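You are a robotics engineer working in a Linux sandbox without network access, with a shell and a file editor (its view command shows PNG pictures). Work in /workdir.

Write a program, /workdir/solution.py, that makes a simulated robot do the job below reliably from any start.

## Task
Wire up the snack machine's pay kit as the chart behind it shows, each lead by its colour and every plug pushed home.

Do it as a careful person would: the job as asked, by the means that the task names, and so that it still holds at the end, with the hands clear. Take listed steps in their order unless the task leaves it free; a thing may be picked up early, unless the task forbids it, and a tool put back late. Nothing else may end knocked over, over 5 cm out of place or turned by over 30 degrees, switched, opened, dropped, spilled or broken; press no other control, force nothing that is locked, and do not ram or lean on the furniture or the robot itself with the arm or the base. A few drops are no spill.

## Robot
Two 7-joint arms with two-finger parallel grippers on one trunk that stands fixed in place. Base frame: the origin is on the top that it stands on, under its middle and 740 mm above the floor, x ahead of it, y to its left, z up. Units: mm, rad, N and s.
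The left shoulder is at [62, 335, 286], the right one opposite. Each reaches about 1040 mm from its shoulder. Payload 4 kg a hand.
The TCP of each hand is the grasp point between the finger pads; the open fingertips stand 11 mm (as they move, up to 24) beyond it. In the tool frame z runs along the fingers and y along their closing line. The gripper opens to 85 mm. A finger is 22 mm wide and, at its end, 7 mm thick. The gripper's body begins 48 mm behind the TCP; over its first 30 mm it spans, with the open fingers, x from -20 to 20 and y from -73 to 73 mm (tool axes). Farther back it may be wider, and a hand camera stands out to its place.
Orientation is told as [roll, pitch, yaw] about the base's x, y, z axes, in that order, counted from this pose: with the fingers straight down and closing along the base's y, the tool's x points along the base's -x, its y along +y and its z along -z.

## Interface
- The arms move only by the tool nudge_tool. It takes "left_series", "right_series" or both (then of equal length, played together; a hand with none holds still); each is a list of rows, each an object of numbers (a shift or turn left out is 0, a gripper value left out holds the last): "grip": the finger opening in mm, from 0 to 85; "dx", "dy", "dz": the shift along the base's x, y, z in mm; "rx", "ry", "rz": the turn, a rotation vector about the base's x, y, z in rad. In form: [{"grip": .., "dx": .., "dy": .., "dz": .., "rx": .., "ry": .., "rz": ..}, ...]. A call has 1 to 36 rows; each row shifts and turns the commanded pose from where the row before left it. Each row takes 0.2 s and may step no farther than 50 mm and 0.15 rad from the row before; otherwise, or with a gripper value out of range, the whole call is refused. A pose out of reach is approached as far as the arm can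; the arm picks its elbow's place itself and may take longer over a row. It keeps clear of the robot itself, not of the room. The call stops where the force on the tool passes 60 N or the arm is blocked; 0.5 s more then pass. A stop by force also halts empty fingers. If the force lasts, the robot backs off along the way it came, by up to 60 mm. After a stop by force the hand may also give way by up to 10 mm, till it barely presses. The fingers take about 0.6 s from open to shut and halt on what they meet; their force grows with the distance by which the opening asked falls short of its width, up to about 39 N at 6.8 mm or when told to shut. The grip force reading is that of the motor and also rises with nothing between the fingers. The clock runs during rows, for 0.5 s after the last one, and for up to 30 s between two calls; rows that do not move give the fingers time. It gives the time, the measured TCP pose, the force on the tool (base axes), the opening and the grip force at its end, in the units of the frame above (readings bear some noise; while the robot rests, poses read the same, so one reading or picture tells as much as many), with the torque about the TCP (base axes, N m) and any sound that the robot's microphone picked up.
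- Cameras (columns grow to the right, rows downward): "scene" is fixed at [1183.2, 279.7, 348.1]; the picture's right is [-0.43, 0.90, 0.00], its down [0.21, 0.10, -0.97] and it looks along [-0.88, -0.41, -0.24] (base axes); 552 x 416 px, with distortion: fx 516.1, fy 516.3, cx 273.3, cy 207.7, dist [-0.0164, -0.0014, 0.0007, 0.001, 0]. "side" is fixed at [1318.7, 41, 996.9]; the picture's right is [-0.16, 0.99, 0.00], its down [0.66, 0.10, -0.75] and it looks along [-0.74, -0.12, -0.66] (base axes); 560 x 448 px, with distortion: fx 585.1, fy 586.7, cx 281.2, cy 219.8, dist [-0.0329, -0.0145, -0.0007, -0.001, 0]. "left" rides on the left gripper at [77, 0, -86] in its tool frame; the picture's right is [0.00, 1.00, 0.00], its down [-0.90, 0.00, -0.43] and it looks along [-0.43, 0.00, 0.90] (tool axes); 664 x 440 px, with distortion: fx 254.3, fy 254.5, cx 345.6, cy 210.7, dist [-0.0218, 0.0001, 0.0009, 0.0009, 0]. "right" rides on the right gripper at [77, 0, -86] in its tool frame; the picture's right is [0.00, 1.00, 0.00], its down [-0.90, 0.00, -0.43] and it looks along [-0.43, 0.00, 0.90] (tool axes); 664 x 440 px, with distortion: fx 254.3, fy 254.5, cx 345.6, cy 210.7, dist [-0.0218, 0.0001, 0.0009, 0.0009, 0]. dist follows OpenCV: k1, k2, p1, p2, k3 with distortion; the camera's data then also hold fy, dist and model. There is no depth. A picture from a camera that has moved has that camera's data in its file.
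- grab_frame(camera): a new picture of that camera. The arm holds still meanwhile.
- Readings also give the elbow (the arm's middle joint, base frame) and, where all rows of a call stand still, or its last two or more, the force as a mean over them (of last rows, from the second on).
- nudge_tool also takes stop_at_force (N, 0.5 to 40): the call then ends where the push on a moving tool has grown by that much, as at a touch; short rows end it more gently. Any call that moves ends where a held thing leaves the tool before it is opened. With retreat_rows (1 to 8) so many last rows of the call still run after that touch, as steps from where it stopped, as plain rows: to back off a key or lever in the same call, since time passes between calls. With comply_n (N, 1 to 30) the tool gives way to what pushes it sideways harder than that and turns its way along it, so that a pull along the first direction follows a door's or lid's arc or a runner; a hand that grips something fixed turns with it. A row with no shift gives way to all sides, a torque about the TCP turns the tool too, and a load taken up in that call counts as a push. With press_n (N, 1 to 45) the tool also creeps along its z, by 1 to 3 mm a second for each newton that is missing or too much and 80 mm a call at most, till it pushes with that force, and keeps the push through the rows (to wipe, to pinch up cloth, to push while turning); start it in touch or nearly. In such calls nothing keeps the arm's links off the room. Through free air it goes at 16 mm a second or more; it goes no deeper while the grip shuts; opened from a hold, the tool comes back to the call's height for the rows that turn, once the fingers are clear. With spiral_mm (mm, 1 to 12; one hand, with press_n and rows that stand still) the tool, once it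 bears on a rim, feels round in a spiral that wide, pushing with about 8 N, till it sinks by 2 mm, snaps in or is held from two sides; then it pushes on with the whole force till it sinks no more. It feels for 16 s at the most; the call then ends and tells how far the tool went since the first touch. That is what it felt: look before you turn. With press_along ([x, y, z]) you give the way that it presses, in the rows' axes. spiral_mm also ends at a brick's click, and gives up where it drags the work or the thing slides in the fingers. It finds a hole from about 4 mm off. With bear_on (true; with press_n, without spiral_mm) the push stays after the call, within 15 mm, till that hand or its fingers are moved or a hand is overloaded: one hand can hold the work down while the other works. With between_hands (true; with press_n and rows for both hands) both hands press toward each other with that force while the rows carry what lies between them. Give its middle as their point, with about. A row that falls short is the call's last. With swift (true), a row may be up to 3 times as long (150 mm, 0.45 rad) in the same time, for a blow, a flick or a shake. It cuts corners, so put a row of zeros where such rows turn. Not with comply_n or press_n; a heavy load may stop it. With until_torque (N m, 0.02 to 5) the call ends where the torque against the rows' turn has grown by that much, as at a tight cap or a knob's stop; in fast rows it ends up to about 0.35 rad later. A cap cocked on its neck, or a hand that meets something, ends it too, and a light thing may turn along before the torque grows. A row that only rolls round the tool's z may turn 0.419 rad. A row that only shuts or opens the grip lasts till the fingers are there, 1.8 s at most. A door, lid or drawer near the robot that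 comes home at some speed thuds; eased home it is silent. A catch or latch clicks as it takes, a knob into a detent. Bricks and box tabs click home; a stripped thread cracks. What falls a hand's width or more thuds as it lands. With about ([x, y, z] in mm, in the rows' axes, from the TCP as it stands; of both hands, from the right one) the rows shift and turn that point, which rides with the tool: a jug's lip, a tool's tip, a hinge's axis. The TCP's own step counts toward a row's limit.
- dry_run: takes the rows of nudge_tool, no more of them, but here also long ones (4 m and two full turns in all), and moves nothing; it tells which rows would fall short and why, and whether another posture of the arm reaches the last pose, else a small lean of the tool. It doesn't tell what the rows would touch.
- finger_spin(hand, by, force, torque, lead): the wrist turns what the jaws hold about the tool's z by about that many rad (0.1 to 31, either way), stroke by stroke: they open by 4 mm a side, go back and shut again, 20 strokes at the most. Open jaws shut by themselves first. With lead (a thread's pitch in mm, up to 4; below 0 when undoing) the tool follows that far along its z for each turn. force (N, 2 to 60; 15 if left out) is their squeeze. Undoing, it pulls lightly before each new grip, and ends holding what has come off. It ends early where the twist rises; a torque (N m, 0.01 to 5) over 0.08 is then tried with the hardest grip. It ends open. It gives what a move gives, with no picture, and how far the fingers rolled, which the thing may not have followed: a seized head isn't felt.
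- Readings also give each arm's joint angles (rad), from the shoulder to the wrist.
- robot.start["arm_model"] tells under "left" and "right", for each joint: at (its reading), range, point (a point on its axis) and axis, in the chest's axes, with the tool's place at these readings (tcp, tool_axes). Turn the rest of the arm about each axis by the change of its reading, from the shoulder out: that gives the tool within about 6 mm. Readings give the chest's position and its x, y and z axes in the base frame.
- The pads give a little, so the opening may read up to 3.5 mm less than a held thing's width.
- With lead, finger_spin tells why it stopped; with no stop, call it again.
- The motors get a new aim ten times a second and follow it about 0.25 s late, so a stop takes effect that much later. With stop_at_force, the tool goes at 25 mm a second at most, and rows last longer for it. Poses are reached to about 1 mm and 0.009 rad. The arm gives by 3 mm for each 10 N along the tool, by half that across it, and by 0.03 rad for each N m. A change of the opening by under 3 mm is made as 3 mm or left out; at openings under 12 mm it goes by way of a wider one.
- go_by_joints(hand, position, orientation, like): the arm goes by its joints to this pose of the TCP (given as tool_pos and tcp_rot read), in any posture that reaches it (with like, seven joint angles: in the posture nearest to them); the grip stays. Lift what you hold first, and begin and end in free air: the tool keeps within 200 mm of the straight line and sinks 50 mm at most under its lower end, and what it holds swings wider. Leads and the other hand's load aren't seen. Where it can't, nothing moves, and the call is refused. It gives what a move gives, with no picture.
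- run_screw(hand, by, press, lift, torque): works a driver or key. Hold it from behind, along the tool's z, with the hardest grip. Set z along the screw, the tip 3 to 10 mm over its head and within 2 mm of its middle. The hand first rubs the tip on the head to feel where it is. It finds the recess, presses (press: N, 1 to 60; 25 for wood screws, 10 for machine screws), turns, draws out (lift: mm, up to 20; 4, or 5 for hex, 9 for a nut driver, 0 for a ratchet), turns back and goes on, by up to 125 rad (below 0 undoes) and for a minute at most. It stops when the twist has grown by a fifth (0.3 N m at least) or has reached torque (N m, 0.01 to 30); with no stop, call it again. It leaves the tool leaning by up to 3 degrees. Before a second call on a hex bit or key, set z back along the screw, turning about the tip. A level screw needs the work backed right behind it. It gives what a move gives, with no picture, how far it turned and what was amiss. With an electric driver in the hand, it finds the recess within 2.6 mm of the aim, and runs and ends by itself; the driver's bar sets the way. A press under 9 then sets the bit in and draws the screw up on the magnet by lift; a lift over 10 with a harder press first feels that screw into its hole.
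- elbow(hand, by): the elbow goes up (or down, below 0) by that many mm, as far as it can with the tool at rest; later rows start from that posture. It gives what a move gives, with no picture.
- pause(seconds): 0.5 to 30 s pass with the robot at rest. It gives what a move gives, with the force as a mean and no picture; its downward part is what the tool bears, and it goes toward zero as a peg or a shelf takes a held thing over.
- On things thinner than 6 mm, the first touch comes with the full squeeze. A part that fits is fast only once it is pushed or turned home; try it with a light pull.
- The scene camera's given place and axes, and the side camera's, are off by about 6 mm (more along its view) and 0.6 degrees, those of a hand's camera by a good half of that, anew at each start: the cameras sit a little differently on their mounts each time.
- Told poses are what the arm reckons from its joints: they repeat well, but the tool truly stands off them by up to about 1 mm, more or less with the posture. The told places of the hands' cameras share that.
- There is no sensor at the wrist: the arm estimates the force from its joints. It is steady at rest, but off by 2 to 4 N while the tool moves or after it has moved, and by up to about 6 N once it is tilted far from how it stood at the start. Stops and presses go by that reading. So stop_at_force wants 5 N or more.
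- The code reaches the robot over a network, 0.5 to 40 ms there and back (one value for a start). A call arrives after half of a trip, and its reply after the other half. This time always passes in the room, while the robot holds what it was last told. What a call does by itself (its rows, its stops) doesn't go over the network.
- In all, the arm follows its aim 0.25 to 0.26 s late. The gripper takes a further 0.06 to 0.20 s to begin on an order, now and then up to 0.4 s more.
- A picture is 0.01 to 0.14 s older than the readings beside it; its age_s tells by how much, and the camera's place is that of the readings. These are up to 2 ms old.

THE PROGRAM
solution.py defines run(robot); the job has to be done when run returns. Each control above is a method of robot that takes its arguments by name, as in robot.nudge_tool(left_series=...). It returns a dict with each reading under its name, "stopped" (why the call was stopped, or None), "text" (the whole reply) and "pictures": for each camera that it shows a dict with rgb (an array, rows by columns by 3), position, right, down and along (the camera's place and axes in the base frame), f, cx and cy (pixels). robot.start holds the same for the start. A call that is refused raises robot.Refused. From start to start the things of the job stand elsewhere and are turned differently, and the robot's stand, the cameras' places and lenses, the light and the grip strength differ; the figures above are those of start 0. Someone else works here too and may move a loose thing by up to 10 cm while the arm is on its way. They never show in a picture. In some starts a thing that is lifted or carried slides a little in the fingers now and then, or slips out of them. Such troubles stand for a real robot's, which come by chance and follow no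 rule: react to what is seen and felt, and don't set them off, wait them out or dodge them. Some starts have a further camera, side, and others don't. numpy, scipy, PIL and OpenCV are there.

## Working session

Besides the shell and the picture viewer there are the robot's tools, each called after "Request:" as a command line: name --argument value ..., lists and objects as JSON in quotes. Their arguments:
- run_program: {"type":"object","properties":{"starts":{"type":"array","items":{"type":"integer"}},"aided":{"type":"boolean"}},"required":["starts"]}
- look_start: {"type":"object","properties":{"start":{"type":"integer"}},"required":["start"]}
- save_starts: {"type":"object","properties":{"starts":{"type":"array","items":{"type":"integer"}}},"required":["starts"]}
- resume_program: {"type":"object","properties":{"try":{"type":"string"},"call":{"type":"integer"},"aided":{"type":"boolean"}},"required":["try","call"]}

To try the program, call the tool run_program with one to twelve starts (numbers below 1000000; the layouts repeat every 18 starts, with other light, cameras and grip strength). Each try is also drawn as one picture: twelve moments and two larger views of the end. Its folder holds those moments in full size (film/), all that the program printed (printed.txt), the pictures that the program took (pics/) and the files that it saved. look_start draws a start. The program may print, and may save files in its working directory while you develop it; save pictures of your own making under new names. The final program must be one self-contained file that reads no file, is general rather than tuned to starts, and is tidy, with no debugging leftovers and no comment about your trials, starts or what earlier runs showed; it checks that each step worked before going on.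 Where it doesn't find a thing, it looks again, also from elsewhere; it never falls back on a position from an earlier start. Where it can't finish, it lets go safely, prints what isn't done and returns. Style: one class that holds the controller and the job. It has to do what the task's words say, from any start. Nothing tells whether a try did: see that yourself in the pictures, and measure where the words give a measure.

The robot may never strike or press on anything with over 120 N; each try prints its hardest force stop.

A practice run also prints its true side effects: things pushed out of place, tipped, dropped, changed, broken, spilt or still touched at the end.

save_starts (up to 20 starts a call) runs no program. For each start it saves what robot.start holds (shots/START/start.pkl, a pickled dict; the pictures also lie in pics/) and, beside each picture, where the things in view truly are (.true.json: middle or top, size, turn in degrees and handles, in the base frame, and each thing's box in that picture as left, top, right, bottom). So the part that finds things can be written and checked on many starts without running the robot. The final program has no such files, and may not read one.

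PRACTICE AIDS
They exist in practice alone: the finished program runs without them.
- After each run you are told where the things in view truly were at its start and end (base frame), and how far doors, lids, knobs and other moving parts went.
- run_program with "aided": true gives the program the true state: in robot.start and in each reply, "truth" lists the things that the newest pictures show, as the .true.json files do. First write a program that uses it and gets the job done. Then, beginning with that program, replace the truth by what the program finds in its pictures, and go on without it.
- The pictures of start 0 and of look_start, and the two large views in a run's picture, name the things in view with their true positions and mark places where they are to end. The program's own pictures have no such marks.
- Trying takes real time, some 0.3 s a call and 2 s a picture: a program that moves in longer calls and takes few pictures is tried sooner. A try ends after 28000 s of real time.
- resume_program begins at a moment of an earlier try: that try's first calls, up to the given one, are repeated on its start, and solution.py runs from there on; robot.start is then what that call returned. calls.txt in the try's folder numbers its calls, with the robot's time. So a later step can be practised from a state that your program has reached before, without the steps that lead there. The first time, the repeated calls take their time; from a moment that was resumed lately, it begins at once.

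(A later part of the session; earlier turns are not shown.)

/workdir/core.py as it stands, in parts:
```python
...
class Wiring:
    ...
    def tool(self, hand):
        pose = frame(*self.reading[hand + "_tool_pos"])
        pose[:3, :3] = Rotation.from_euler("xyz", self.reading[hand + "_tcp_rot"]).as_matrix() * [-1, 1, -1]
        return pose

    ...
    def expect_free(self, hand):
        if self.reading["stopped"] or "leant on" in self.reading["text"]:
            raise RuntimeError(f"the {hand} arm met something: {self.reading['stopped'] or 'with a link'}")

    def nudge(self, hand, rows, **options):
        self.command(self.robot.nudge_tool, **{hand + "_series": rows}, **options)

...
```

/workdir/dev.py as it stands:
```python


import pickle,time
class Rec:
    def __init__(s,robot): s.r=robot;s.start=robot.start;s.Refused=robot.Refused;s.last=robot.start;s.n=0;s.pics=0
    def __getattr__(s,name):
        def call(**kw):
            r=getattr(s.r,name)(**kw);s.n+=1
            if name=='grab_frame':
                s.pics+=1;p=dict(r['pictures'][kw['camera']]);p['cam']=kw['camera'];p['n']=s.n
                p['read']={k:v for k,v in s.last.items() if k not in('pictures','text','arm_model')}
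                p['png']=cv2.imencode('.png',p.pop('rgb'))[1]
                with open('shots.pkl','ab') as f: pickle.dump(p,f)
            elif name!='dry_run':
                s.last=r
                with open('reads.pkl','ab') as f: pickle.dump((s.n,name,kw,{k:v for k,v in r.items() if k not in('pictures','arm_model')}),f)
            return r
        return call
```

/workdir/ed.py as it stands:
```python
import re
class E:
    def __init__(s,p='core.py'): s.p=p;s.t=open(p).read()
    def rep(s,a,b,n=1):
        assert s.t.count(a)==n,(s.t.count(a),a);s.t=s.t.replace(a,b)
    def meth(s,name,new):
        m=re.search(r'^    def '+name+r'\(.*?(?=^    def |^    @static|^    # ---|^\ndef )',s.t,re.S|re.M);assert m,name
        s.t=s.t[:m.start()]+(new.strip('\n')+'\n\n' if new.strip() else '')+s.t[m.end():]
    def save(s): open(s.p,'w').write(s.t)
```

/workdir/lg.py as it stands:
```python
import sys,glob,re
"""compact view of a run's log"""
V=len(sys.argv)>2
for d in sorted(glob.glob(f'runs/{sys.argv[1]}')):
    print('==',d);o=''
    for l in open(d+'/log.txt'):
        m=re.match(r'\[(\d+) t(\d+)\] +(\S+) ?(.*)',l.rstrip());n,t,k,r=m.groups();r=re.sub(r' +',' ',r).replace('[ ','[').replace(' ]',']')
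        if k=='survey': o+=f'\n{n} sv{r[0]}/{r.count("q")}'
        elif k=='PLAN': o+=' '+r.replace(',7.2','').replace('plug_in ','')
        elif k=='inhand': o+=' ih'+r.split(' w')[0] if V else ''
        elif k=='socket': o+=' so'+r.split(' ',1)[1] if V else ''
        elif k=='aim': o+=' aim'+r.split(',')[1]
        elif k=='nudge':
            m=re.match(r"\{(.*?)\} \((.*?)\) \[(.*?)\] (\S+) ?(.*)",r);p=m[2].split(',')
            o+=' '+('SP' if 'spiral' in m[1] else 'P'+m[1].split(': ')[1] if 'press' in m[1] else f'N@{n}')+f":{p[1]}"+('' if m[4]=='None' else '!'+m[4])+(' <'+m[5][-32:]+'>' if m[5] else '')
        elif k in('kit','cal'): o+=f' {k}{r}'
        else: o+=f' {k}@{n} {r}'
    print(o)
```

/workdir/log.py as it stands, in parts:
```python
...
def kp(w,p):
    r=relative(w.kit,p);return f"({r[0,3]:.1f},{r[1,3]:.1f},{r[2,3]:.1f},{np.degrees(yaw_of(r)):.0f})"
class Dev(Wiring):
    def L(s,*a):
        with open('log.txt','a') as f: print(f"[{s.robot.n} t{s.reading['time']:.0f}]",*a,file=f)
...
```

```bash
cd /workdir
cat > drops.py <<'E'


_pick,_carry,DROPPED=Dev.pick,Dev.carry,Counter()
def drop(s,hand,so,what):
    DROPPED[so]+=1;s.L('DROP',what,so,kp(s,s.tool(hand)@s.held))
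    s.nudge(hand,[{'grip':23},{},{}]);s.nudge(hand,[{'grip':0},{}])
    raise RuntimeError('test drop')
def pick(s,plan):
    global NOW
    _pick(s,plan);NOW=plan['plug']['socket']
    if not DROPPED[NOW] and (int(s.reading['time']*10)%3): drop(s,plan['hand'],NOW,'lift')
def carry(s,hand,way):
    _carry(s,hand,way)
    if not DROPPED[NOW]: drop(s,hand,NOW,'carry')
Dev.pick,Dev.carry=pick,carry
E
cat core.py dev.py log.py drops.py > solution.py && python3 -c "import solution" && cat sm.sh
```

```text
#!/bin/bash
# short log: only plans and troubles
python3 lg.py "$1" | grep -v '^ kit' | sed -E -e 's/ ?travel@[0-9]* [a-z]* off [0-9.]* gap [0-9]*//g' -e 's/PRINT@[0-9]* Setback://' -e 's/ \[[0-9. -]*\] m/ m/' -e 's/ aim[-0-9.]*( P[0-9]*:[-0-9.]*)*!snap P3:[-0-9.]*/ OK/' -e 's/ sv[0-9]\/[0-9]//' -e 's/ h0.0\/0.0//' -e 's/ [0-9]*s( |$)/ /' -e 's/(seated@[0-9]*) [-0-9.\/ ]*/\1 /' -e 's/\.[0-9]([,)])/\1/g' -e 's/relocate/REL/' -e 's/right/R/' -e 's/left/L/' | cut -c1-${2:-200}
```

Request:
run_program --starts '[336,337,338,339,340,341,342,347]'

```text
start 336: the program ran to its end; ended at 814 s after 472 calls; force stops 0; side effects: none; picture: runs/051_start336/film.png
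truly, at the start (base frame, mm): red lead middle [283.0, -233.0, 3.0]; red plug middle [162.0, -182.0, 8.0], turned 35.0 degrees; red plug middle [277.0, -102.0, 8.0], turned 35.0 degrees; yellow lead middle [398.0, -290.0, -3.0]; yellow plug middle [192.0, -298.0, 8.0], turned 49.0 degrees; yellow plug middle [375.0, -86.0, 8.0], turned 49.0 degrees; green lead middle [594.0, 81.0, 3.0]; green plug middle [526.0, 194.0, 8.0], turned 63.0 degrees; green plug middle [462.0, 69.0, 8.0], turned 63.0 degrees; blue lead middle [647.0, 44.0, 3.0]; blue plug middle [572.0, 234.0, 8.0], turned 65.0 degrees; blue plug middle [452.0, -19.0, 8.0], turned 65.0 degrees
truly, at the end (base frame, mm): red lead middle [303.0, -145.0, 19.0]; red plug middle [186.0, -108.0, 40.0], turned 45.0 degrees; red plug middle [268.0, -27.0, 40.0], turned 45.0 degrees; yellow lead middle [330.0, -154.0, 14.0]; yellow plug middle [100.0, -192.0, 40.0], turned 45.0 degrees; yellow plug middle [373.0, 80.0, 40.0], turned 45.0 degrees; green lead middle [452.0, 13.0, 23.0]; green plug middle [454.0, 162.0, 40.0], turned 45.0 degrees; green plug middle [302.0, 10.0, 40.0], turned 46.0 degrees; blue lead middle [551.0, 47.0, 13.0]; blue plug middle [540.0, 245.0, 40.0], turned 45.0 degrees; blue plug middle [339.0, 44.0, 40.0], turned 46.0 degrees
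Setback: test drop.
Setback: test drop.
Setback: test drop.
Setback: test drop.
Setback: test drop.
Setback: test drop.
Setback: test drop.
Setback: test drop.
All eight plugs are home.

start 337: the program ran to its end; ended at 1117 s after 625 calls; force stops 0; side effects: none; picture: runs/051_start337/film.png
truly, at the start (base frame, mm): red lead middle [371.0, -269.0, 5.0]; red plug middle [260.0, -196.0, 8.0], turned 25.0 degrees; red plug middle [389.0, -141.0, 8.0], turned 26.0 degrees; yellow lead middle [363.0, -219.0, 3.0]; yellow plug middle [163.0, -252.0, 8.0], turned 56.0 degrees; yellow plug middle [317.0, -18.0, 8.0], turned 56.0 degrees; green lead middle [530.0, 14.0, 3.0]; green plug middle [516.0, 146.0, 8.0], turned 38.0 degrees; green plug middle [406.0, 59.0, 8.0], turned 38.0 degrees; blue lead middle [614.0, -28.0, 3.0]; blue plug middle [579.0, 174.0, 8.0], turned 53.0 degrees; blue plug middle [410.0, -50.0, 8.0], turned 53.0 degrees
truly, at the end (base frame, mm): red lead middle [303.0, -145.0, 19.0]; red plug middle [186.0, -108.0, 40.0], turned 45.0 degrees; red plug middle [268.0, -27.0, 40.0], turned 45.0 degrees; yellow lead middle [330.0, -154.0, 14.0]; yellow plug middle [100.0, -192.0, 40.0], turned 45.0 degrees; yellow plug middle [373.0, 80.0, 40.0], turned 45.0 degrees; green lead middle [451.0, 12.0, 23.0]; green plug middle [454.0, 162.0, 40.0], turned 45.0 degrees; green plug middle [302.0, 9.0, 40.0], turned 45.0 degrees; blue lead middle [548.0, 45.0, 13.0]; blue plug middle [540.0, 245.0, 40.0], turned 45.0 degrees; blue plug middle [338.0, 43.0, 40.0], turned 45.0 degrees
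Setback: test drop.
Setback: test drop.
Setback: test drop.
Setback: test drop.
Setback: test drop.
Setback: test drop.
Setback: test drop.
Setback: test drop.
Setback: the yellow plug did not go home.
All eight plugs are home.

start 338: the program ran to its end; ended at 862 s after 489 calls; force stops 0; side effects: none; picture: runs/051_start338/film.png
truly, at the start (base frame, mm): red lead middle [387.0, -112.0, 3.0]; red plug middle [257.0, -107.0, 8.0], turned 56.0 degrees; red plug middle [336.0, 8.0, 8.0], turned 56.0 degrees; yellow lead middle [405.0, -275.0, -2.0]; yellow plug middle [199.0, -265.0, 8.0], turned 45.0 degrees; yellow plug middle [399.0, -68.0, 8.0], turned 45.0 degrees; green lead middle [648.0, -19.0, 4.0]; green plug middle [562.0, 84.0, 8.0], turned 71.0 degrees; green plug middle [520.0, -50.0, 8.0], turned 71.0 degrees; blue lead middle [625.0, 3.0, 3.0]; blue plug middle [627.0, 205.0, 8.0], turned 42.0 degrees; blue plug middle [418.0, 18.0, 8.0], turned 42.0 degrees
truly, at the end (base frame, mm): red lead middle [303.0, -145.0, 19.0]; red plug middle [186.0, -108.0, 40.0], turned 45.0 degrees; red plug middle [268.0, -27.0, 40.0], turned 45.0 degrees; yellow lead middle [331.0, -152.0, 13.0]; yellow plug middle [100.0, -192.0, 40.0], turned 45.0 degrees; yellow plug middle [373.0, 80.0, 40.0], turned 45.0 degrees; green lead middle [458.0, 22.0, 21.0]; green plug middle [454.0, 162.0, 40.0], turned 45.0 degrees; green plug middle [302.0, 10.0, 40.0], turned 46.0 degrees; blue lead middle [487.0, 14.0, 17.0]; blue plug middle [540.0, 245.0, 40.0], turned 45.0 degrees; blue plug middle [338.0, 43.0, 40.0], turned 45.0 degrees
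Setback: test drop.
Setback: test drop.
Setback: test drop.
Setback: test drop.
Setback: test drop.
Setback: test drop.
Setback: test drop.
Setback: test drop.
All eight plugs are home.

start 339: the program ran to its end; ended at 960 s after 543 calls; force stops 0; side effects: none; picture: runs/051_start339/film.png
truly, at the start (base frame, mm): red lead middle [535.0, -136.0, 5.0]; red plug middle [420.0, -72.0, 8.0], turned 29.0 degrees; red plug middle [543.0, -6.0, 8.0], turned 28.0 degrees; yellow lead middle [471.0, -107.0, 3.0]; yellow plug middle [278.0, -30.0, 8.0], turned 26.0 degrees; yellow plug middle [532.0, 88.0, 8.0], turned 26.0 degrees; green lead middle [696.0, 79.0, 3.0]; green plug middle [736.0, 200.0, 8.0], turned 10.0 degrees; green plug middle [599.0, 175.0, 8.0], turned 10.0 degrees; blue lead middle [804.0, 110.0, -2.0]; blue plug middle [735.0, 302.0, 8.0], turned 63.0 degrees; blue plug middle [607.0, 53.0, 8.0], turned 63.0 degrees
truly, at the end (base frame, mm): red lead middle [445.0, -4.0, 19.0]; red plug middle [328.0, 33.0, 40.0], turned 45.0 degrees; red plug middle [409.0, 114.0, 40.0], turned 45.0 degrees; yellow lead middle [477.0, -7.0, 15.0]; yellow plug middle [242.0, -50.0, 40.0], turned 45.0 degrees; yellow plug middle [514.0, 222.0, 40.0], turned 45.0 degrees; green lead middle [596.0, 161.0, 19.0]; green plug middle [595.0, 303.0, 40.0], turned 45.0 degrees; green plug middle [443.0, 151.0, 40.0], turned 45.0 degrees; blue lead middle [674.0, 172.0, 13.0]; blue plug middle [681.0, 386.0, 41.0], turned 44.0 degrees; blue plug middle [480.0, 185.0, 40.0], turned 45.0 degrees
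Setback: test drop.
Setback: test drop.
Setback: test drop.
Setback: test drop.
Setback: test drop.
Setback: test drop.
Setback: test drop.
Setback: test drop.
All eight plugs are home.

start 340: the program ran to its end; ended at 956 s after 553 calls; force stops 0; side effects: none; picture: runs/051_start340/film.png
truly, at the start (base frame, mm): red lead middle [555.0, -81.0, 4.0]; red plug middle [460.0, 10.0, 8.0], turned 14.0 degrees; red plug middle [597.0, 43.0, 8.0], turned 14.0 degrees; yellow lead middle [534.0, -161.0, -4.0]; yellow plug middle [328.0, -155.0, 8.0], turned 46.0 degrees; yellow plug middle [524.0, 44.0, 8.0], turned 45.0 degrees; green lead middle [703.0, 120.0, 3.0]; green plug middle [704.0, 252.0, 8.0], turned 32.0 degrees; green plug middle [585.0, 179.0, 8.0], turned 32.0 degrees; blue lead middle [776.0, 127.0, 3.0]; blue plug middle [772.0, 332.0, 8.0], turned 44.0 degrees; blue plug middle [571.0, 137.0, 8.0], turned 44.0 degrees
truly, at the end (base frame, mm): red lead middle [445.0, -3.0, 20.0]; red plug middle [328.0, 33.0, 40.0], turned 45.0 degrees; red plug middle [409.0, 114.0, 41.0], turned 45.0 degrees; yellow lead middle [473.0, -11.0, 14.0]; yellow plug middle [242.0, -50.0, 40.0], turned 45.0 degrees; yellow plug middle [514.0, 222.0, 40.0], turned 45.0 degrees; green lead middle [592.0, 155.0, 21.0]; green plug middle [595.0, 303.0, 40.0], turned 45.0 degrees; green plug middle [443.0, 151.0, 40.0], turned 45.0 degrees; blue lead middle [689.0, 186.0, 13.0]; blue plug middle [681.0, 386.0, 40.0], turned 45.0 degrees; blue plug middle [480.0, 185.0, 40.0], turned 45.0 degrees
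Setback: test drop.
Setback: test drop.
Setback: test drop.
Setback: test drop.
Setback: test drop.
Setback: test drop.
Setback: test drop.
Setback: test drop.
All eight plugs are home.

start 341: the program ran to its end; ended at 916 s after 512 calls; force stops 0; side effects: none; picture: runs/051_start341/film.png
truly, at the start (base frame, mm): red lead middle [560.0, -122.0, 5.0]; red plug middle [430.0, -110.0, 8.0], turned 56.0 degrees; red plug middle [513.0, -1.0, 8.0], turned 52.0 degrees; yellow lead middle [473.0, -146.0, 3.0]; yellow plug middle [282.0, -52.0, 8.0], turned 25.0 degrees; yellow plug middle [544.0, 46.0, 8.0], turned 21.0 degrees; green lead middle [692.0, 155.0, 3.0]; green plug middle [681.0, 286.0, 8.0], turned 37.0 degrees; green plug middle [569.0, 203.0, 8.0], turned 37.0 degrees; blue lead middle [723.0, 147.0, 3.0]; blue plug middle [711.0, 352.0, 8.0], turned 47.0 degrees; blue plug middle [518.0, 149.0, 8.0], turned 47.0 degrees
truly, at the end (base frame, mm): red lead middle [444.0, -4.0, 19.0]; red plug middle [328.0, 33.0, 40.0], turned 45.0 degrees; red plug middle [409.0, 114.0, 40.0], turned 45.0 degrees; yellow lead middle [471.0, -13.0, 14.0]; yellow plug middle [242.0, -50.0, 40.0], turned 45.0 degrees; yellow plug middle [514.0, 222.0, 40.0], turned 45.0 degrees; green lead middle [591.0, 154.0, 20.0]; green plug middle [595.0, 303.0, 40.0], turned 45.0 degrees; green plug middle [443.0, 151.0, 40.0], turned 45.0 degrees; blue lead middle [676.0, 175.0, 13.0]; blue plug middle [681.0, 386.0, 40.0], turned 45.0 degrees; blue plug middle [480.0, 185.0, 40.0], turned 45.0 degrees
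Setback: test drop.
Setback: test drop.
Setback: test drop.
Setback: test drop.
Setback: test drop.
Setback: test drop.
Setback: test drop.
Setback: test drop.
All eight plugs are home.

start 342: the program ran to its end; ended at 991 s after 565 calls; force stops 0; side effects: none; picture: runs/051_start342/film.png
truly, at the start (base frame, mm): red lead middle [354.0, -280.0, 5.0]; red plug middle [245.0, -209.0, 8.0], turned 25.0 degrees; red plug middle [372.0, -150.0, 8.0], turned 24.0 degrees; yellow lead middle [345.0, -260.0, 3.0]; yellow plug middle [154.0, -187.0, 8.0], turned 28.0 degrees; yellow plug middle [410.0, -59.0, 8.0], turned 23.0 degrees; green lead middle [631.0, -60.0, 3.0]; green plug middle [580.0, 63.0, 8.0], turned 53.0 degrees; green plug middle [501.0, -52.0, 8.0], turned 55.0 degrees; blue lead middle [529.0, -24.0, 3.0]; blue plug middle [526.0, 181.0, 8.0], turned 44.0 degrees; blue plug middle [324.0, -14.0, 8.0], turned 42.0 degrees
truly, at the end (base frame, mm): red lead middle [303.0, -146.0, 19.0]; red plug middle [186.0, -109.0, 40.0], turned 44.0 degrees; red plug middle [268.0, -27.0, 40.0], turned 45.0 degrees; yellow lead middle [334.0, -149.0, 14.0]; yellow plug middle [100.0, -192.0, 40.0], turned 45.0 degrees; yellow plug middle [372.0, 80.0, 40.0], turned 45.0 degrees; green lead middle [452.0, 13.0, 24.0]; green plug middle [454.0, 162.0, 40.0], turned 45.0 degrees; green plug middle [302.0, 10.0, 40.0], turned 45.0 degrees; blue lead middle [536.0, 33.0, 13.0]; blue plug middle [540.0, 245.0, 39.0], turned 45.0 degrees; blue plug middle [339.0, 44.0, 40.0], turned 45.0 degrees
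Setback: test drop.
Setback: test drop.
Setback: test drop.
Setback: test drop.
Setback: test drop.
Setback: test drop.
Setback: test drop.
Setback: test drop.
All eight plugs are home.

start 347: the program ran to its end; ended at 1163 s after 648 calls; force stops 0; side effects: none; picture: runs/051_start347/film.png
truly, at the start (base frame, mm): red lead middle [451.0, -57.0, 3.0]; red plug middle [325.0, -88.0, 8.0], turned 71.0 degrees; red plug middle [369.0, 44.0, 8.0], turned 71.0 degrees; yellow lead middle [595.0, -122.0, -8.0]; yellow plug middle [391.0, -167.0, 8.0], turned 58.0 degrees; yellow plug middle [546.0, 76.0, 8.0], turned 62.0 degrees; green lead middle [766.0, 103.0, 4.0]; green plug middle [701.0, 218.0, 8.0], turned 62.0 degrees; green plug middle [634.0, 95.0, 8.0], turned 61.0 degrees; blue lead middle [652.0, 123.0, 3.0]; blue plug middle [656.0, 328.0, 8.0], turned 42.0 degrees; blue plug middle [448.0, 140.0, 8.0], turned 42.0 degrees
truly, at the end (base frame, mm): red lead middle [445.0, -4.0, 19.0]; red plug middle [328.0, 33.0, 40.0], turned 45.0 degrees; red plug middle [409.0, 114.0, 40.0], turned 45.0 degrees; yellow lead middle [475.0, -9.0, 14.0]; yellow plug middle [242.0, -50.0, 40.0], turned 46.0 degrees; yellow plug middle [514.0, 222.0, 40.0], turned 45.0 degrees; green lead middle [593.0, 154.0, 24.0]; green plug middle [595.0, 303.0, 40.0], turned 45.0 degrees; green plug middle [443.0, 151.0, 40.0], turned 46.0 degrees; blue lead middle [662.0, 166.0, 13.0]; blue plug middle [681.0, 386.0, 40.0], turned 45.0 degrees; blue plug middle [480.0, 185.0, 40.0], turned 45.0 degrees
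Setback: test drop.
Setback: test drop.
Setback: test drop.
Setback: test drop.
Setback: test drop.
Setback: test drop.
Setback: test drop.
Setback: the yellow plug did not go home.
Setback: test drop.
All eight plugs are home.
```

```bash
cd /workdir && python3 - <<'E'
from ed import *
e=E()
e.rep('''        if self.reading["stopped"] or "leant on" in self.reading["text"]:
            raise RuntimeError(f"the {hand} arm met something: {self.reading['stopped'] or 'with a link'}")
''','''        if self.reading["stopped"]:
            raise RuntimeError(f"a move of the {hand} arm ended early: {self.reading['stopped']}")
        if "leant on" in self.reading["text"]:
            raise RuntimeError(f"a link of the {hand} arm met something")
''')
e.save()
E
diff core.py core_047.py; cp core.py core_052.py; cp core.py solution.py; python3 -c "import solution"; awk 'length>120' solution.py | wc -l
```

```text
609,612c609,610
<         if self.reading["stopped"]:
<             raise RuntimeError(f"a move of the {hand} arm ended early: {self.reading['stopped']}")
<         if "leant on" in self.reading["text"]:
<             raise RuntimeError(f"a link of the {hand} arm met something")
---
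>         if self.reading["stopped"] or "leant on" in self.reading["text"]:
>             raise RuntimeError(f"the {hand} arm met something: {self.reading['stopped'] or 'with a link'}")
0
```

Request:
run_program --starts '[360,361,362,363,364,365,366,367,368]'

```text
start 360: the program ran to its end; ended at 605 s after 341 calls; force stops 0; side effects: none; picture: runs/052_start360/film.png
truly, at the start (base frame, mm): red lead middle [354.0, -280.0, 5.0]; red plug middle [245.0, -209.0, 8.0], turned 25.0 degrees; red plug middle [372.0, -150.0, 8.0], turned 24.0 degrees; yellow lead middle [345.0, -260.0, 3.0]; yellow plug middle [154.0, -187.0, 8.0], turned 28.0 degrees; yellow plug middle [410.0, -59.0, 8.0], turned 23.0 degrees; green lead middle [631.0, -60.0, 3.0]; green plug middle [580.0, 63.0, 8.0], turned 53.0 degrees; green plug middle [501.0, -52.0, 8.0], turned 55.0 degrees; blue lead middle [529.0, -24.0, 3.0]; blue plug middle [526.0, 181.0, 8.0], turned 44.0 degrees; blue plug middle [324.0, -14.0, 8.0], turned 42.0 degrees
truly, at the end (base frame, mm): red lead middle [303.0, -146.0, 19.0]; red plug middle [186.0, -109.0, 40.0], turned 45.0 degrees; red plug middle [267.0, -27.0, 40.0], turned 45.0 degrees; yellow lead middle [333.0, -150.0, 14.0]; yellow plug middle [100.0, -192.0, 40.0], turned 45.0 degrees; yellow plug middle [372.0, 80.0, 40.0], turned 45.0 degrees; green lead middle [451.0, 12.0, 25.0]; green plug middle [454.0, 162.0, 40.0], turned 45.0 degrees; green plug middle [302.0, 10.0, 40.0], turned 45.0 degrees; blue lead middle [522.0, 24.0, 13.0]; blue plug middle [540.0, 245.0, 40.0], turned 45.0 degrees; blue plug middle [338.0, 43.0, 40.0], turned 45.0 degrees
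All eight plugs are home.

start 361: the program ran to its end; ended at 685 s after 392 calls; force stops 0; side effects: none; picture: runs/052_start361/film.png
truly, at the start (base frame, mm): red lead middle [297.0, -283.0, 3.0]; red plug middle [183.0, -219.0, 8.0], turned 28.0 degrees; red plug middle [307.0, -153.0, 8.0], turned 28.0 degrees; yellow lead middle [339.0, -294.0, 3.0]; yellow plug middle [135.0, -267.0, 8.0], turned 40.0 degrees; yellow plug middle [350.0, -88.0, 8.0], turned 40.0 degrees; green lead middle [596.0, -33.0, 4.0]; green plug middle [572.0, 98.0, 8.0], turned 40.0 degrees; green plug middle [470.0, 3.0, 8.0], turned 42.0 degrees; blue lead middle [620.0, 1.0, 3.0]; blue plug middle [582.0, 210.0, 8.0], turned 53.0 degrees; blue plug middle [423.0, -25.0, 8.0], turned 51.0 degrees
truly, at the end (base frame, mm): red lead middle [303.0, -146.0, 19.0]; red plug middle [186.0, -108.0, 40.0], turned 45.0 degrees; red plug middle [267.0, -27.0, 40.0], turned 45.0 degrees; yellow lead middle [333.0, -152.0, 14.0]; yellow plug middle [100.0, -192.0, 40.0], turned 45.0 degrees; yellow plug middle [373.0, 80.0, 40.0], turned 45.0 degrees; green lead middle [454.0, 16.0, 20.0]; green plug middle [454.0, 162.0, 40.0], turned 45.0 degrees; green plug middle [302.0, 10.0, 40.0], turned 45.0 degrees; blue lead middle [499.0, 29.0, 13.0]; blue plug middle [540.0, 245.0, 40.0], turned 45.0 degrees; blue plug middle [338.0, 43.0, 40.0], turned 44.0 degrees
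Setback: the red plug does not sit right in the fingers.
All eight plugs are home.

start 362: the program ran to its end; ended at 715 s after 414 calls; force stops 0; side effects: none; picture: runs/052_start362/film.png
truly, at the start (base frame, mm): red lead middle [292.0, -195.0, 3.0]; red plug middle [171.0, -147.0, 8.0], turned 36.0 degrees; red plug middle [285.0, -65.0, 8.0], turned 36.0 degrees; yellow lead middle [315.0, -258.0, 3.0]; yellow plug middle [112.0, -220.0, 8.0], turned 37.0 degrees; yellow plug middle [336.0, -53.0, 8.0], turned 37.0 degrees; green lead middle [563.0, 22.0, 3.0]; green plug middle [536.0, 151.0, 8.0], turned 44.0 degrees; green plug middle [435.0, 54.0, 8.0], turned 44.0 degrees; blue lead middle [582.0, -54.0, 3.0]; blue plug middle [652.0, 139.0, 8.0], turned 23.0 degrees; blue plug middle [394.0, 29.0, 8.0], turned 23.0 degrees
truly, at the end (base frame, mm): red lead middle [303.0, -145.0, 19.0]; red plug middle [186.0, -108.0, 40.0], turned 45.0 degrees; red plug middle [268.0, -27.0, 40.0], turned 45.0 degrees; yellow lead middle [327.0, -156.0, 14.0]; yellow plug middle [100.0, -192.0, 40.0], turned 45.0 degrees; yellow plug middle [372.0, 80.0, 40.0], turned 45.0 degrees; green lead middle [451.0, 13.0, 23.0]; green plug middle [454.0, 162.0, 40.0], turned 45.0 degrees; green plug middle [302.0, 10.0, 40.0], turned 45.0 degrees; blue lead middle [544.0, 40.0, 13.0]; blue plug middle [540.0, 245.0, 40.0], turned 45.0 degrees; blue plug middle [339.0, 44.0, 40.0], turned 45.0 degrees
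Setback: the green plug did not go home.
All eight plugs are home.

start 363: the program ran to its end; ended at 637 s after 356 calls; force stops 0; side effects: none; picture: runs/052_start363/film.png
truly, at the start (base frame, mm): red lead middle [264.0, -213.0, 3.0]; red plug middle [139.0, -176.0, 8.0], turned 41.0 degrees; red plug middle [244.0, -84.0, 8.0], turned 41.0 degrees; yellow lead middle [476.0, -218.0, -5.0]; yellow plug middle [272.0, -197.0, 8.0], turned 41.0 degrees; yellow plug middle [482.0, -12.0, 8.0], turned 41.0 degrees; green lead middle [503.0, -27.0, 3.0]; green plug middle [449.0, 93.0, 8.0], turned 56.0 degrees; green plug middle [371.0, -23.0, 8.0], turned 56.0 degrees; blue lead middle [617.0, -65.0, -3.0]; blue plug middle [595.0, 140.0, 8.0], turned 48.0 degrees; blue plug middle [412.0, -72.0, 8.0], turned 55.0 degrees
truly, at the end (base frame, mm): red lead middle [303.0, -145.0, 19.0]; red plug middle [186.0, -109.0, 40.0], turned 45.0 degrees; red plug middle [268.0, -27.0, 40.0], turned 45.0 degrees; yellow lead middle [331.0, -152.0, 14.0]; yellow plug middle [100.0, -192.0, 40.0], turned 45.0 degrees; yellow plug middle [372.0, 80.0, 40.0], turned 45.0 degrees; green lead middle [450.0, 14.0, 19.0]; green plug middle [454.0, 162.0, 40.0], turned 45.0 degrees; green plug middle [302.0, 10.0, 40.0], turned 45.0 degrees; blue lead middle [550.0, 45.0, 13.0]; blue plug middle [540.0, 245.0, 39.0], turned 45.0 degrees; blue plug middle [338.0, 43.0, 40.0], turned 45.0 degrees
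All eight plugs are home.

start 364: the program ran to its end; ended at 584 s after 332 calls; force stops 0; side effects: none; picture: runs/052_start364/film.png
truly, at the start (base frame, mm): red lead middle [287.0, -226.0, 3.0]; red plug middle [164.0, -182.0, 8.0], turned 38.0 degrees; red plug middle [275.0, -96.0, 8.0], turned 38.0 degrees; yellow lead middle [438.0, -279.0, -8.0]; yellow plug middle [234.0, -300.0, 8.0], turned 53.0 degrees; yellow plug middle [404.0, -77.0, 8.0], turned 53.0 degrees; green lead middle [569.0, -31.0, 3.0]; green plug middle [569.0, 101.0, 8.0], turned 32.0 degrees; green plug middle [451.0, 26.0, 8.0], turned 32.0 degrees; blue lead middle [592.0, -32.0, 3.0]; blue plug middle [616.0, 172.0, 8.0], turned 36.0 degrees; blue plug middle [390.0, 6.0, 8.0], turned 36.0 degrees
truly, at the end (base frame, mm): red lead middle [303.0, -145.0, 19.0]; red plug middle [186.0, -108.0, 40.0], turned 45.0 degrees; red plug middle [268.0, -27.0, 40.0], turned 45.0 degrees; yellow lead middle [330.0, -154.0, 14.0]; yellow plug middle [100.0, -192.0, 40.0], turned 45.0 degrees; yellow plug middle [372.0, 80.0, 40.0], turned 45.0 degrees; green lead middle [451.0, 13.0, 24.0]; green plug middle [454.0, 162.0, 40.0], turned 45.0 degrees; green plug middle [302.0, 10.0, 40.0], turned 45.0 degrees; blue lead middle [546.0, 42.0, 13.0]; blue plug middle [540.0, 245.0, 40.0], turned 45.0 degrees; blue plug middle [339.0, 44.0, 40.0], turned 45.0 degrees
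All eight plugs are home.

start 365: the program ran to its end; ended at 756 s after 413 calls; force stops 0; side effects: none; picture: runs/052_start365/film.png
truly, at the start (base frame, mm): red lead middle [451.0, -57.0, 3.0]; red plug middle [325.0, -88.0, 8.0], turned 71.0 degrees; red plug middle [369.0, 44.0, 8.0], turned 71.0 degrees; yellow lead middle [595.0, -122.0, -8.0]; yellow plug middle [391.0, -167.0, 8.0], turned 58.0 degrees; yellow plug middle [546.0, 76.0, 8.0], turned 62.0 degrees; green lead middle [766.0, 103.0, 4.0]; green plug middle [701.0, 218.0, 8.0], turned 62.0 degrees; green plug middle [634.0, 95.0, 8.0], turned 61.0 degrees; blue lead middle [652.0, 123.0, 3.0]; blue plug middle [656.0, 328.0, 8.0], turned 42.0 degrees; blue plug middle [448.0, 140.0, 8.0], turned 42.0 degrees
truly, at the end (base frame, mm): red lead middle [445.0, -4.0, 19.0]; red plug middle [328.0, 33.0, 40.0], turned 45.0 degrees; red plug middle [409.0, 114.0, 40.0], turned 45.0 degrees; yellow lead middle [474.0, -8.0, 14.0]; yellow plug middle [242.0, -50.0, 40.0], turned 45.0 degrees; yellow plug middle [514.0, 222.0, 40.0], turned 45.0 degrees; green lead middle [592.0, 153.0, 23.0]; green plug middle [595.0, 303.0, 40.0], turned 45.0 degrees; green plug middle [443.0, 151.0, 40.0], turned 45.0 degrees; blue lead middle [655.0, 162.0, 13.0]; blue plug middle [682.0, 386.0, 40.0], turned 45.0 degrees; blue plug middle [480.0, 185.0, 40.0], turned 44.0 degrees
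All eight plugs are home.

start 366: the program ran to its end; ended at 826 s after 451 calls; force stops 0; side effects: none; picture: runs/052_start366/film.png
truly, at the start (base frame, mm): red lead middle [568.0, -88.0, 3.0]; red plug middle [440.0, -114.0, 8.0], turned 69.0 degrees; red plug middle [490.0, 17.0, 8.0], turned 69.0 degrees; yellow lead middle [593.0, -134.0, -10.0]; yellow plug middle [392.0, -175.0, 8.0], turned 56.0 degrees; yellow plug middle [540.0, 63.0, 8.0], turned 58.0 degrees; green lead middle [754.0, 173.0, 3.0]; green plug middle [694.0, 291.0, 8.0], turned 59.0 degrees; green plug middle [622.0, 171.0, 8.0], turned 59.0 degrees; blue lead middle [776.0, 170.0, 3.0]; blue plug middle [696.0, 358.0, 8.0], turned 66.0 degrees; blue plug middle [582.0, 102.0, 8.0], turned 66.0 degrees
truly, at the end (base frame, mm): red lead middle [445.0, -3.0, 19.0]; red plug middle [328.0, 33.0, 40.0], turned 46.0 degrees; red plug middle [409.0, 114.0, 40.0], turned 45.0 degrees; yellow lead middle [472.0, -12.0, 14.0]; yellow plug middle [242.0, -50.0, 40.0], turned 46.0 degrees; yellow plug middle [514.0, 222.0, 40.0], turned 45.0 degrees; green lead middle [593.0, 154.0, 24.0]; green plug middle [595.0, 303.0, 40.0], turned 45.0 degrees; green plug middle [443.0, 151.0, 40.0], turned 45.0 degrees; blue lead middle [677.0, 174.0, 13.0]; blue plug middle [681.0, 386.0, 40.0], turned 45.0 degrees; blue plug middle [480.0, 185.0, 40.0], turned 45.0 degrees
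All eight plugs are home.

start 367: the program ran to its end; ended at 991 s after 519 calls; force stops 0; side effects: none; picture: runs/052_start367/film.png
truly, at the start (base frame, mm): red lead middle [473.0, -49.0, 3.0]; red plug middle [344.0, -29.0, 8.0], turned 49.0 degrees; red plug middle [436.0, 77.0, 8.0], turned 49.0 degrees; yellow lead middle [517.0, -113.0, 3.0]; yellow plug middle [334.0, -94.0, 8.0], turned 48.0 degrees; yellow plug middle [523.0, 112.0, 8.0], turned 48.0 degrees; green lead middle [716.0, 204.0, 3.0]; green plug middle [641.0, 313.0, 8.0], turned 67.0 degrees; green plug middle [586.0, 185.0, 8.0], turned 67.0 degrees; blue lead middle [783.0, 80.0, -5.0]; blue plug middle [759.0, 282.0, 8.0], turned 50.0 degrees; blue plug middle [579.0, 68.0, 8.0], turned 50.0 degrees
truly, at the end (base frame, mm): red lead middle [444.0, -4.0, 19.0]; red plug middle [328.0, 33.0, 40.0], turned 45.0 degrees; red plug middle [409.0, 114.0, 40.0], turned 45.0 degrees; yellow lead middle [457.0, -24.0, 15.0]; yellow plug middle [242.0, -51.0, 40.0], turned 45.0 degrees; yellow plug middle [514.0, 222.0, 40.0], turned 45.0 degrees; green lead middle [591.0, 154.0, 20.0]; green plug middle [595.0, 303.0, 40.0], turned 45.0 degrees; green plug middle [443.0, 151.0, 40.0], turned 45.0 degrees; blue lead middle [675.0, 174.0, 13.0]; blue plug middle [681.0, 386.0, 41.0], turned 45.0 degrees; blue plug middle [480.0, 185.0, 40.0], turned 45.0 degrees
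Setback: another lead lies over the blue plug.
All eight plugs are home.

start 368: the program ran to its end; ended at 889 s after 490 calls; force stops 0; side effects: none; picture: runs/052_start368/film.png
truly, at the start (base frame, mm): red lead middle [500.0, -73.0, 3.0]; red plug middle [380.0, -123.0, 8.0], turned 80.0 degrees; red plug middle [403.0, 15.0, 8.0], turned 80.0 degrees; yellow lead middle [543.0, -103.0, 3.0]; yellow plug middle [354.0, -190.0, 8.0], turned 71.0 degrees; yellow plug middle [444.0, 75.0, 8.0], turned 73.0 degrees; green lead middle [701.0, 98.0, 3.0]; green plug middle [637.0, 214.0, 8.0], turned 61.0 degrees; green plug middle [570.0, 91.0, 8.0], turned 62.0 degrees; blue lead middle [676.0, 104.0, 4.0]; blue plug middle [715.0, 306.0, 8.0], turned 29.0 degrees; blue plug middle [478.0, 159.0, 8.0], turned 37.0 degrees
truly, at the end (base frame, mm): red lead middle [445.0, -4.0, 19.0]; red plug middle [328.0, 33.0, 40.0], turned 45.0 degrees; red plug middle [409.0, 114.0, 40.0], turned 45.0 degrees; yellow lead middle [473.0, -10.0, 13.0]; yellow plug middle [242.0, -50.0, 40.0], turned 45.0 degrees; yellow plug middle [514.0, 222.0, 40.0], turned 45.0 degrees; green lead middle [592.0, 154.0, 21.0]; green plug middle [595.0, 303.0, 40.0], turned 45.0 degrees; green plug middle [443.0, 151.0, 40.0], turned 45.0 degrees; blue lead middle [673.0, 172.0, 13.0]; blue plug middle [681.0, 386.0, 40.0], turned 45.0 degrees; blue plug middle [480.0, 185.0, 40.0], turned 45.0 degrees
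Setback: the yellow plug did not go home.
All eight plugs are home.
```

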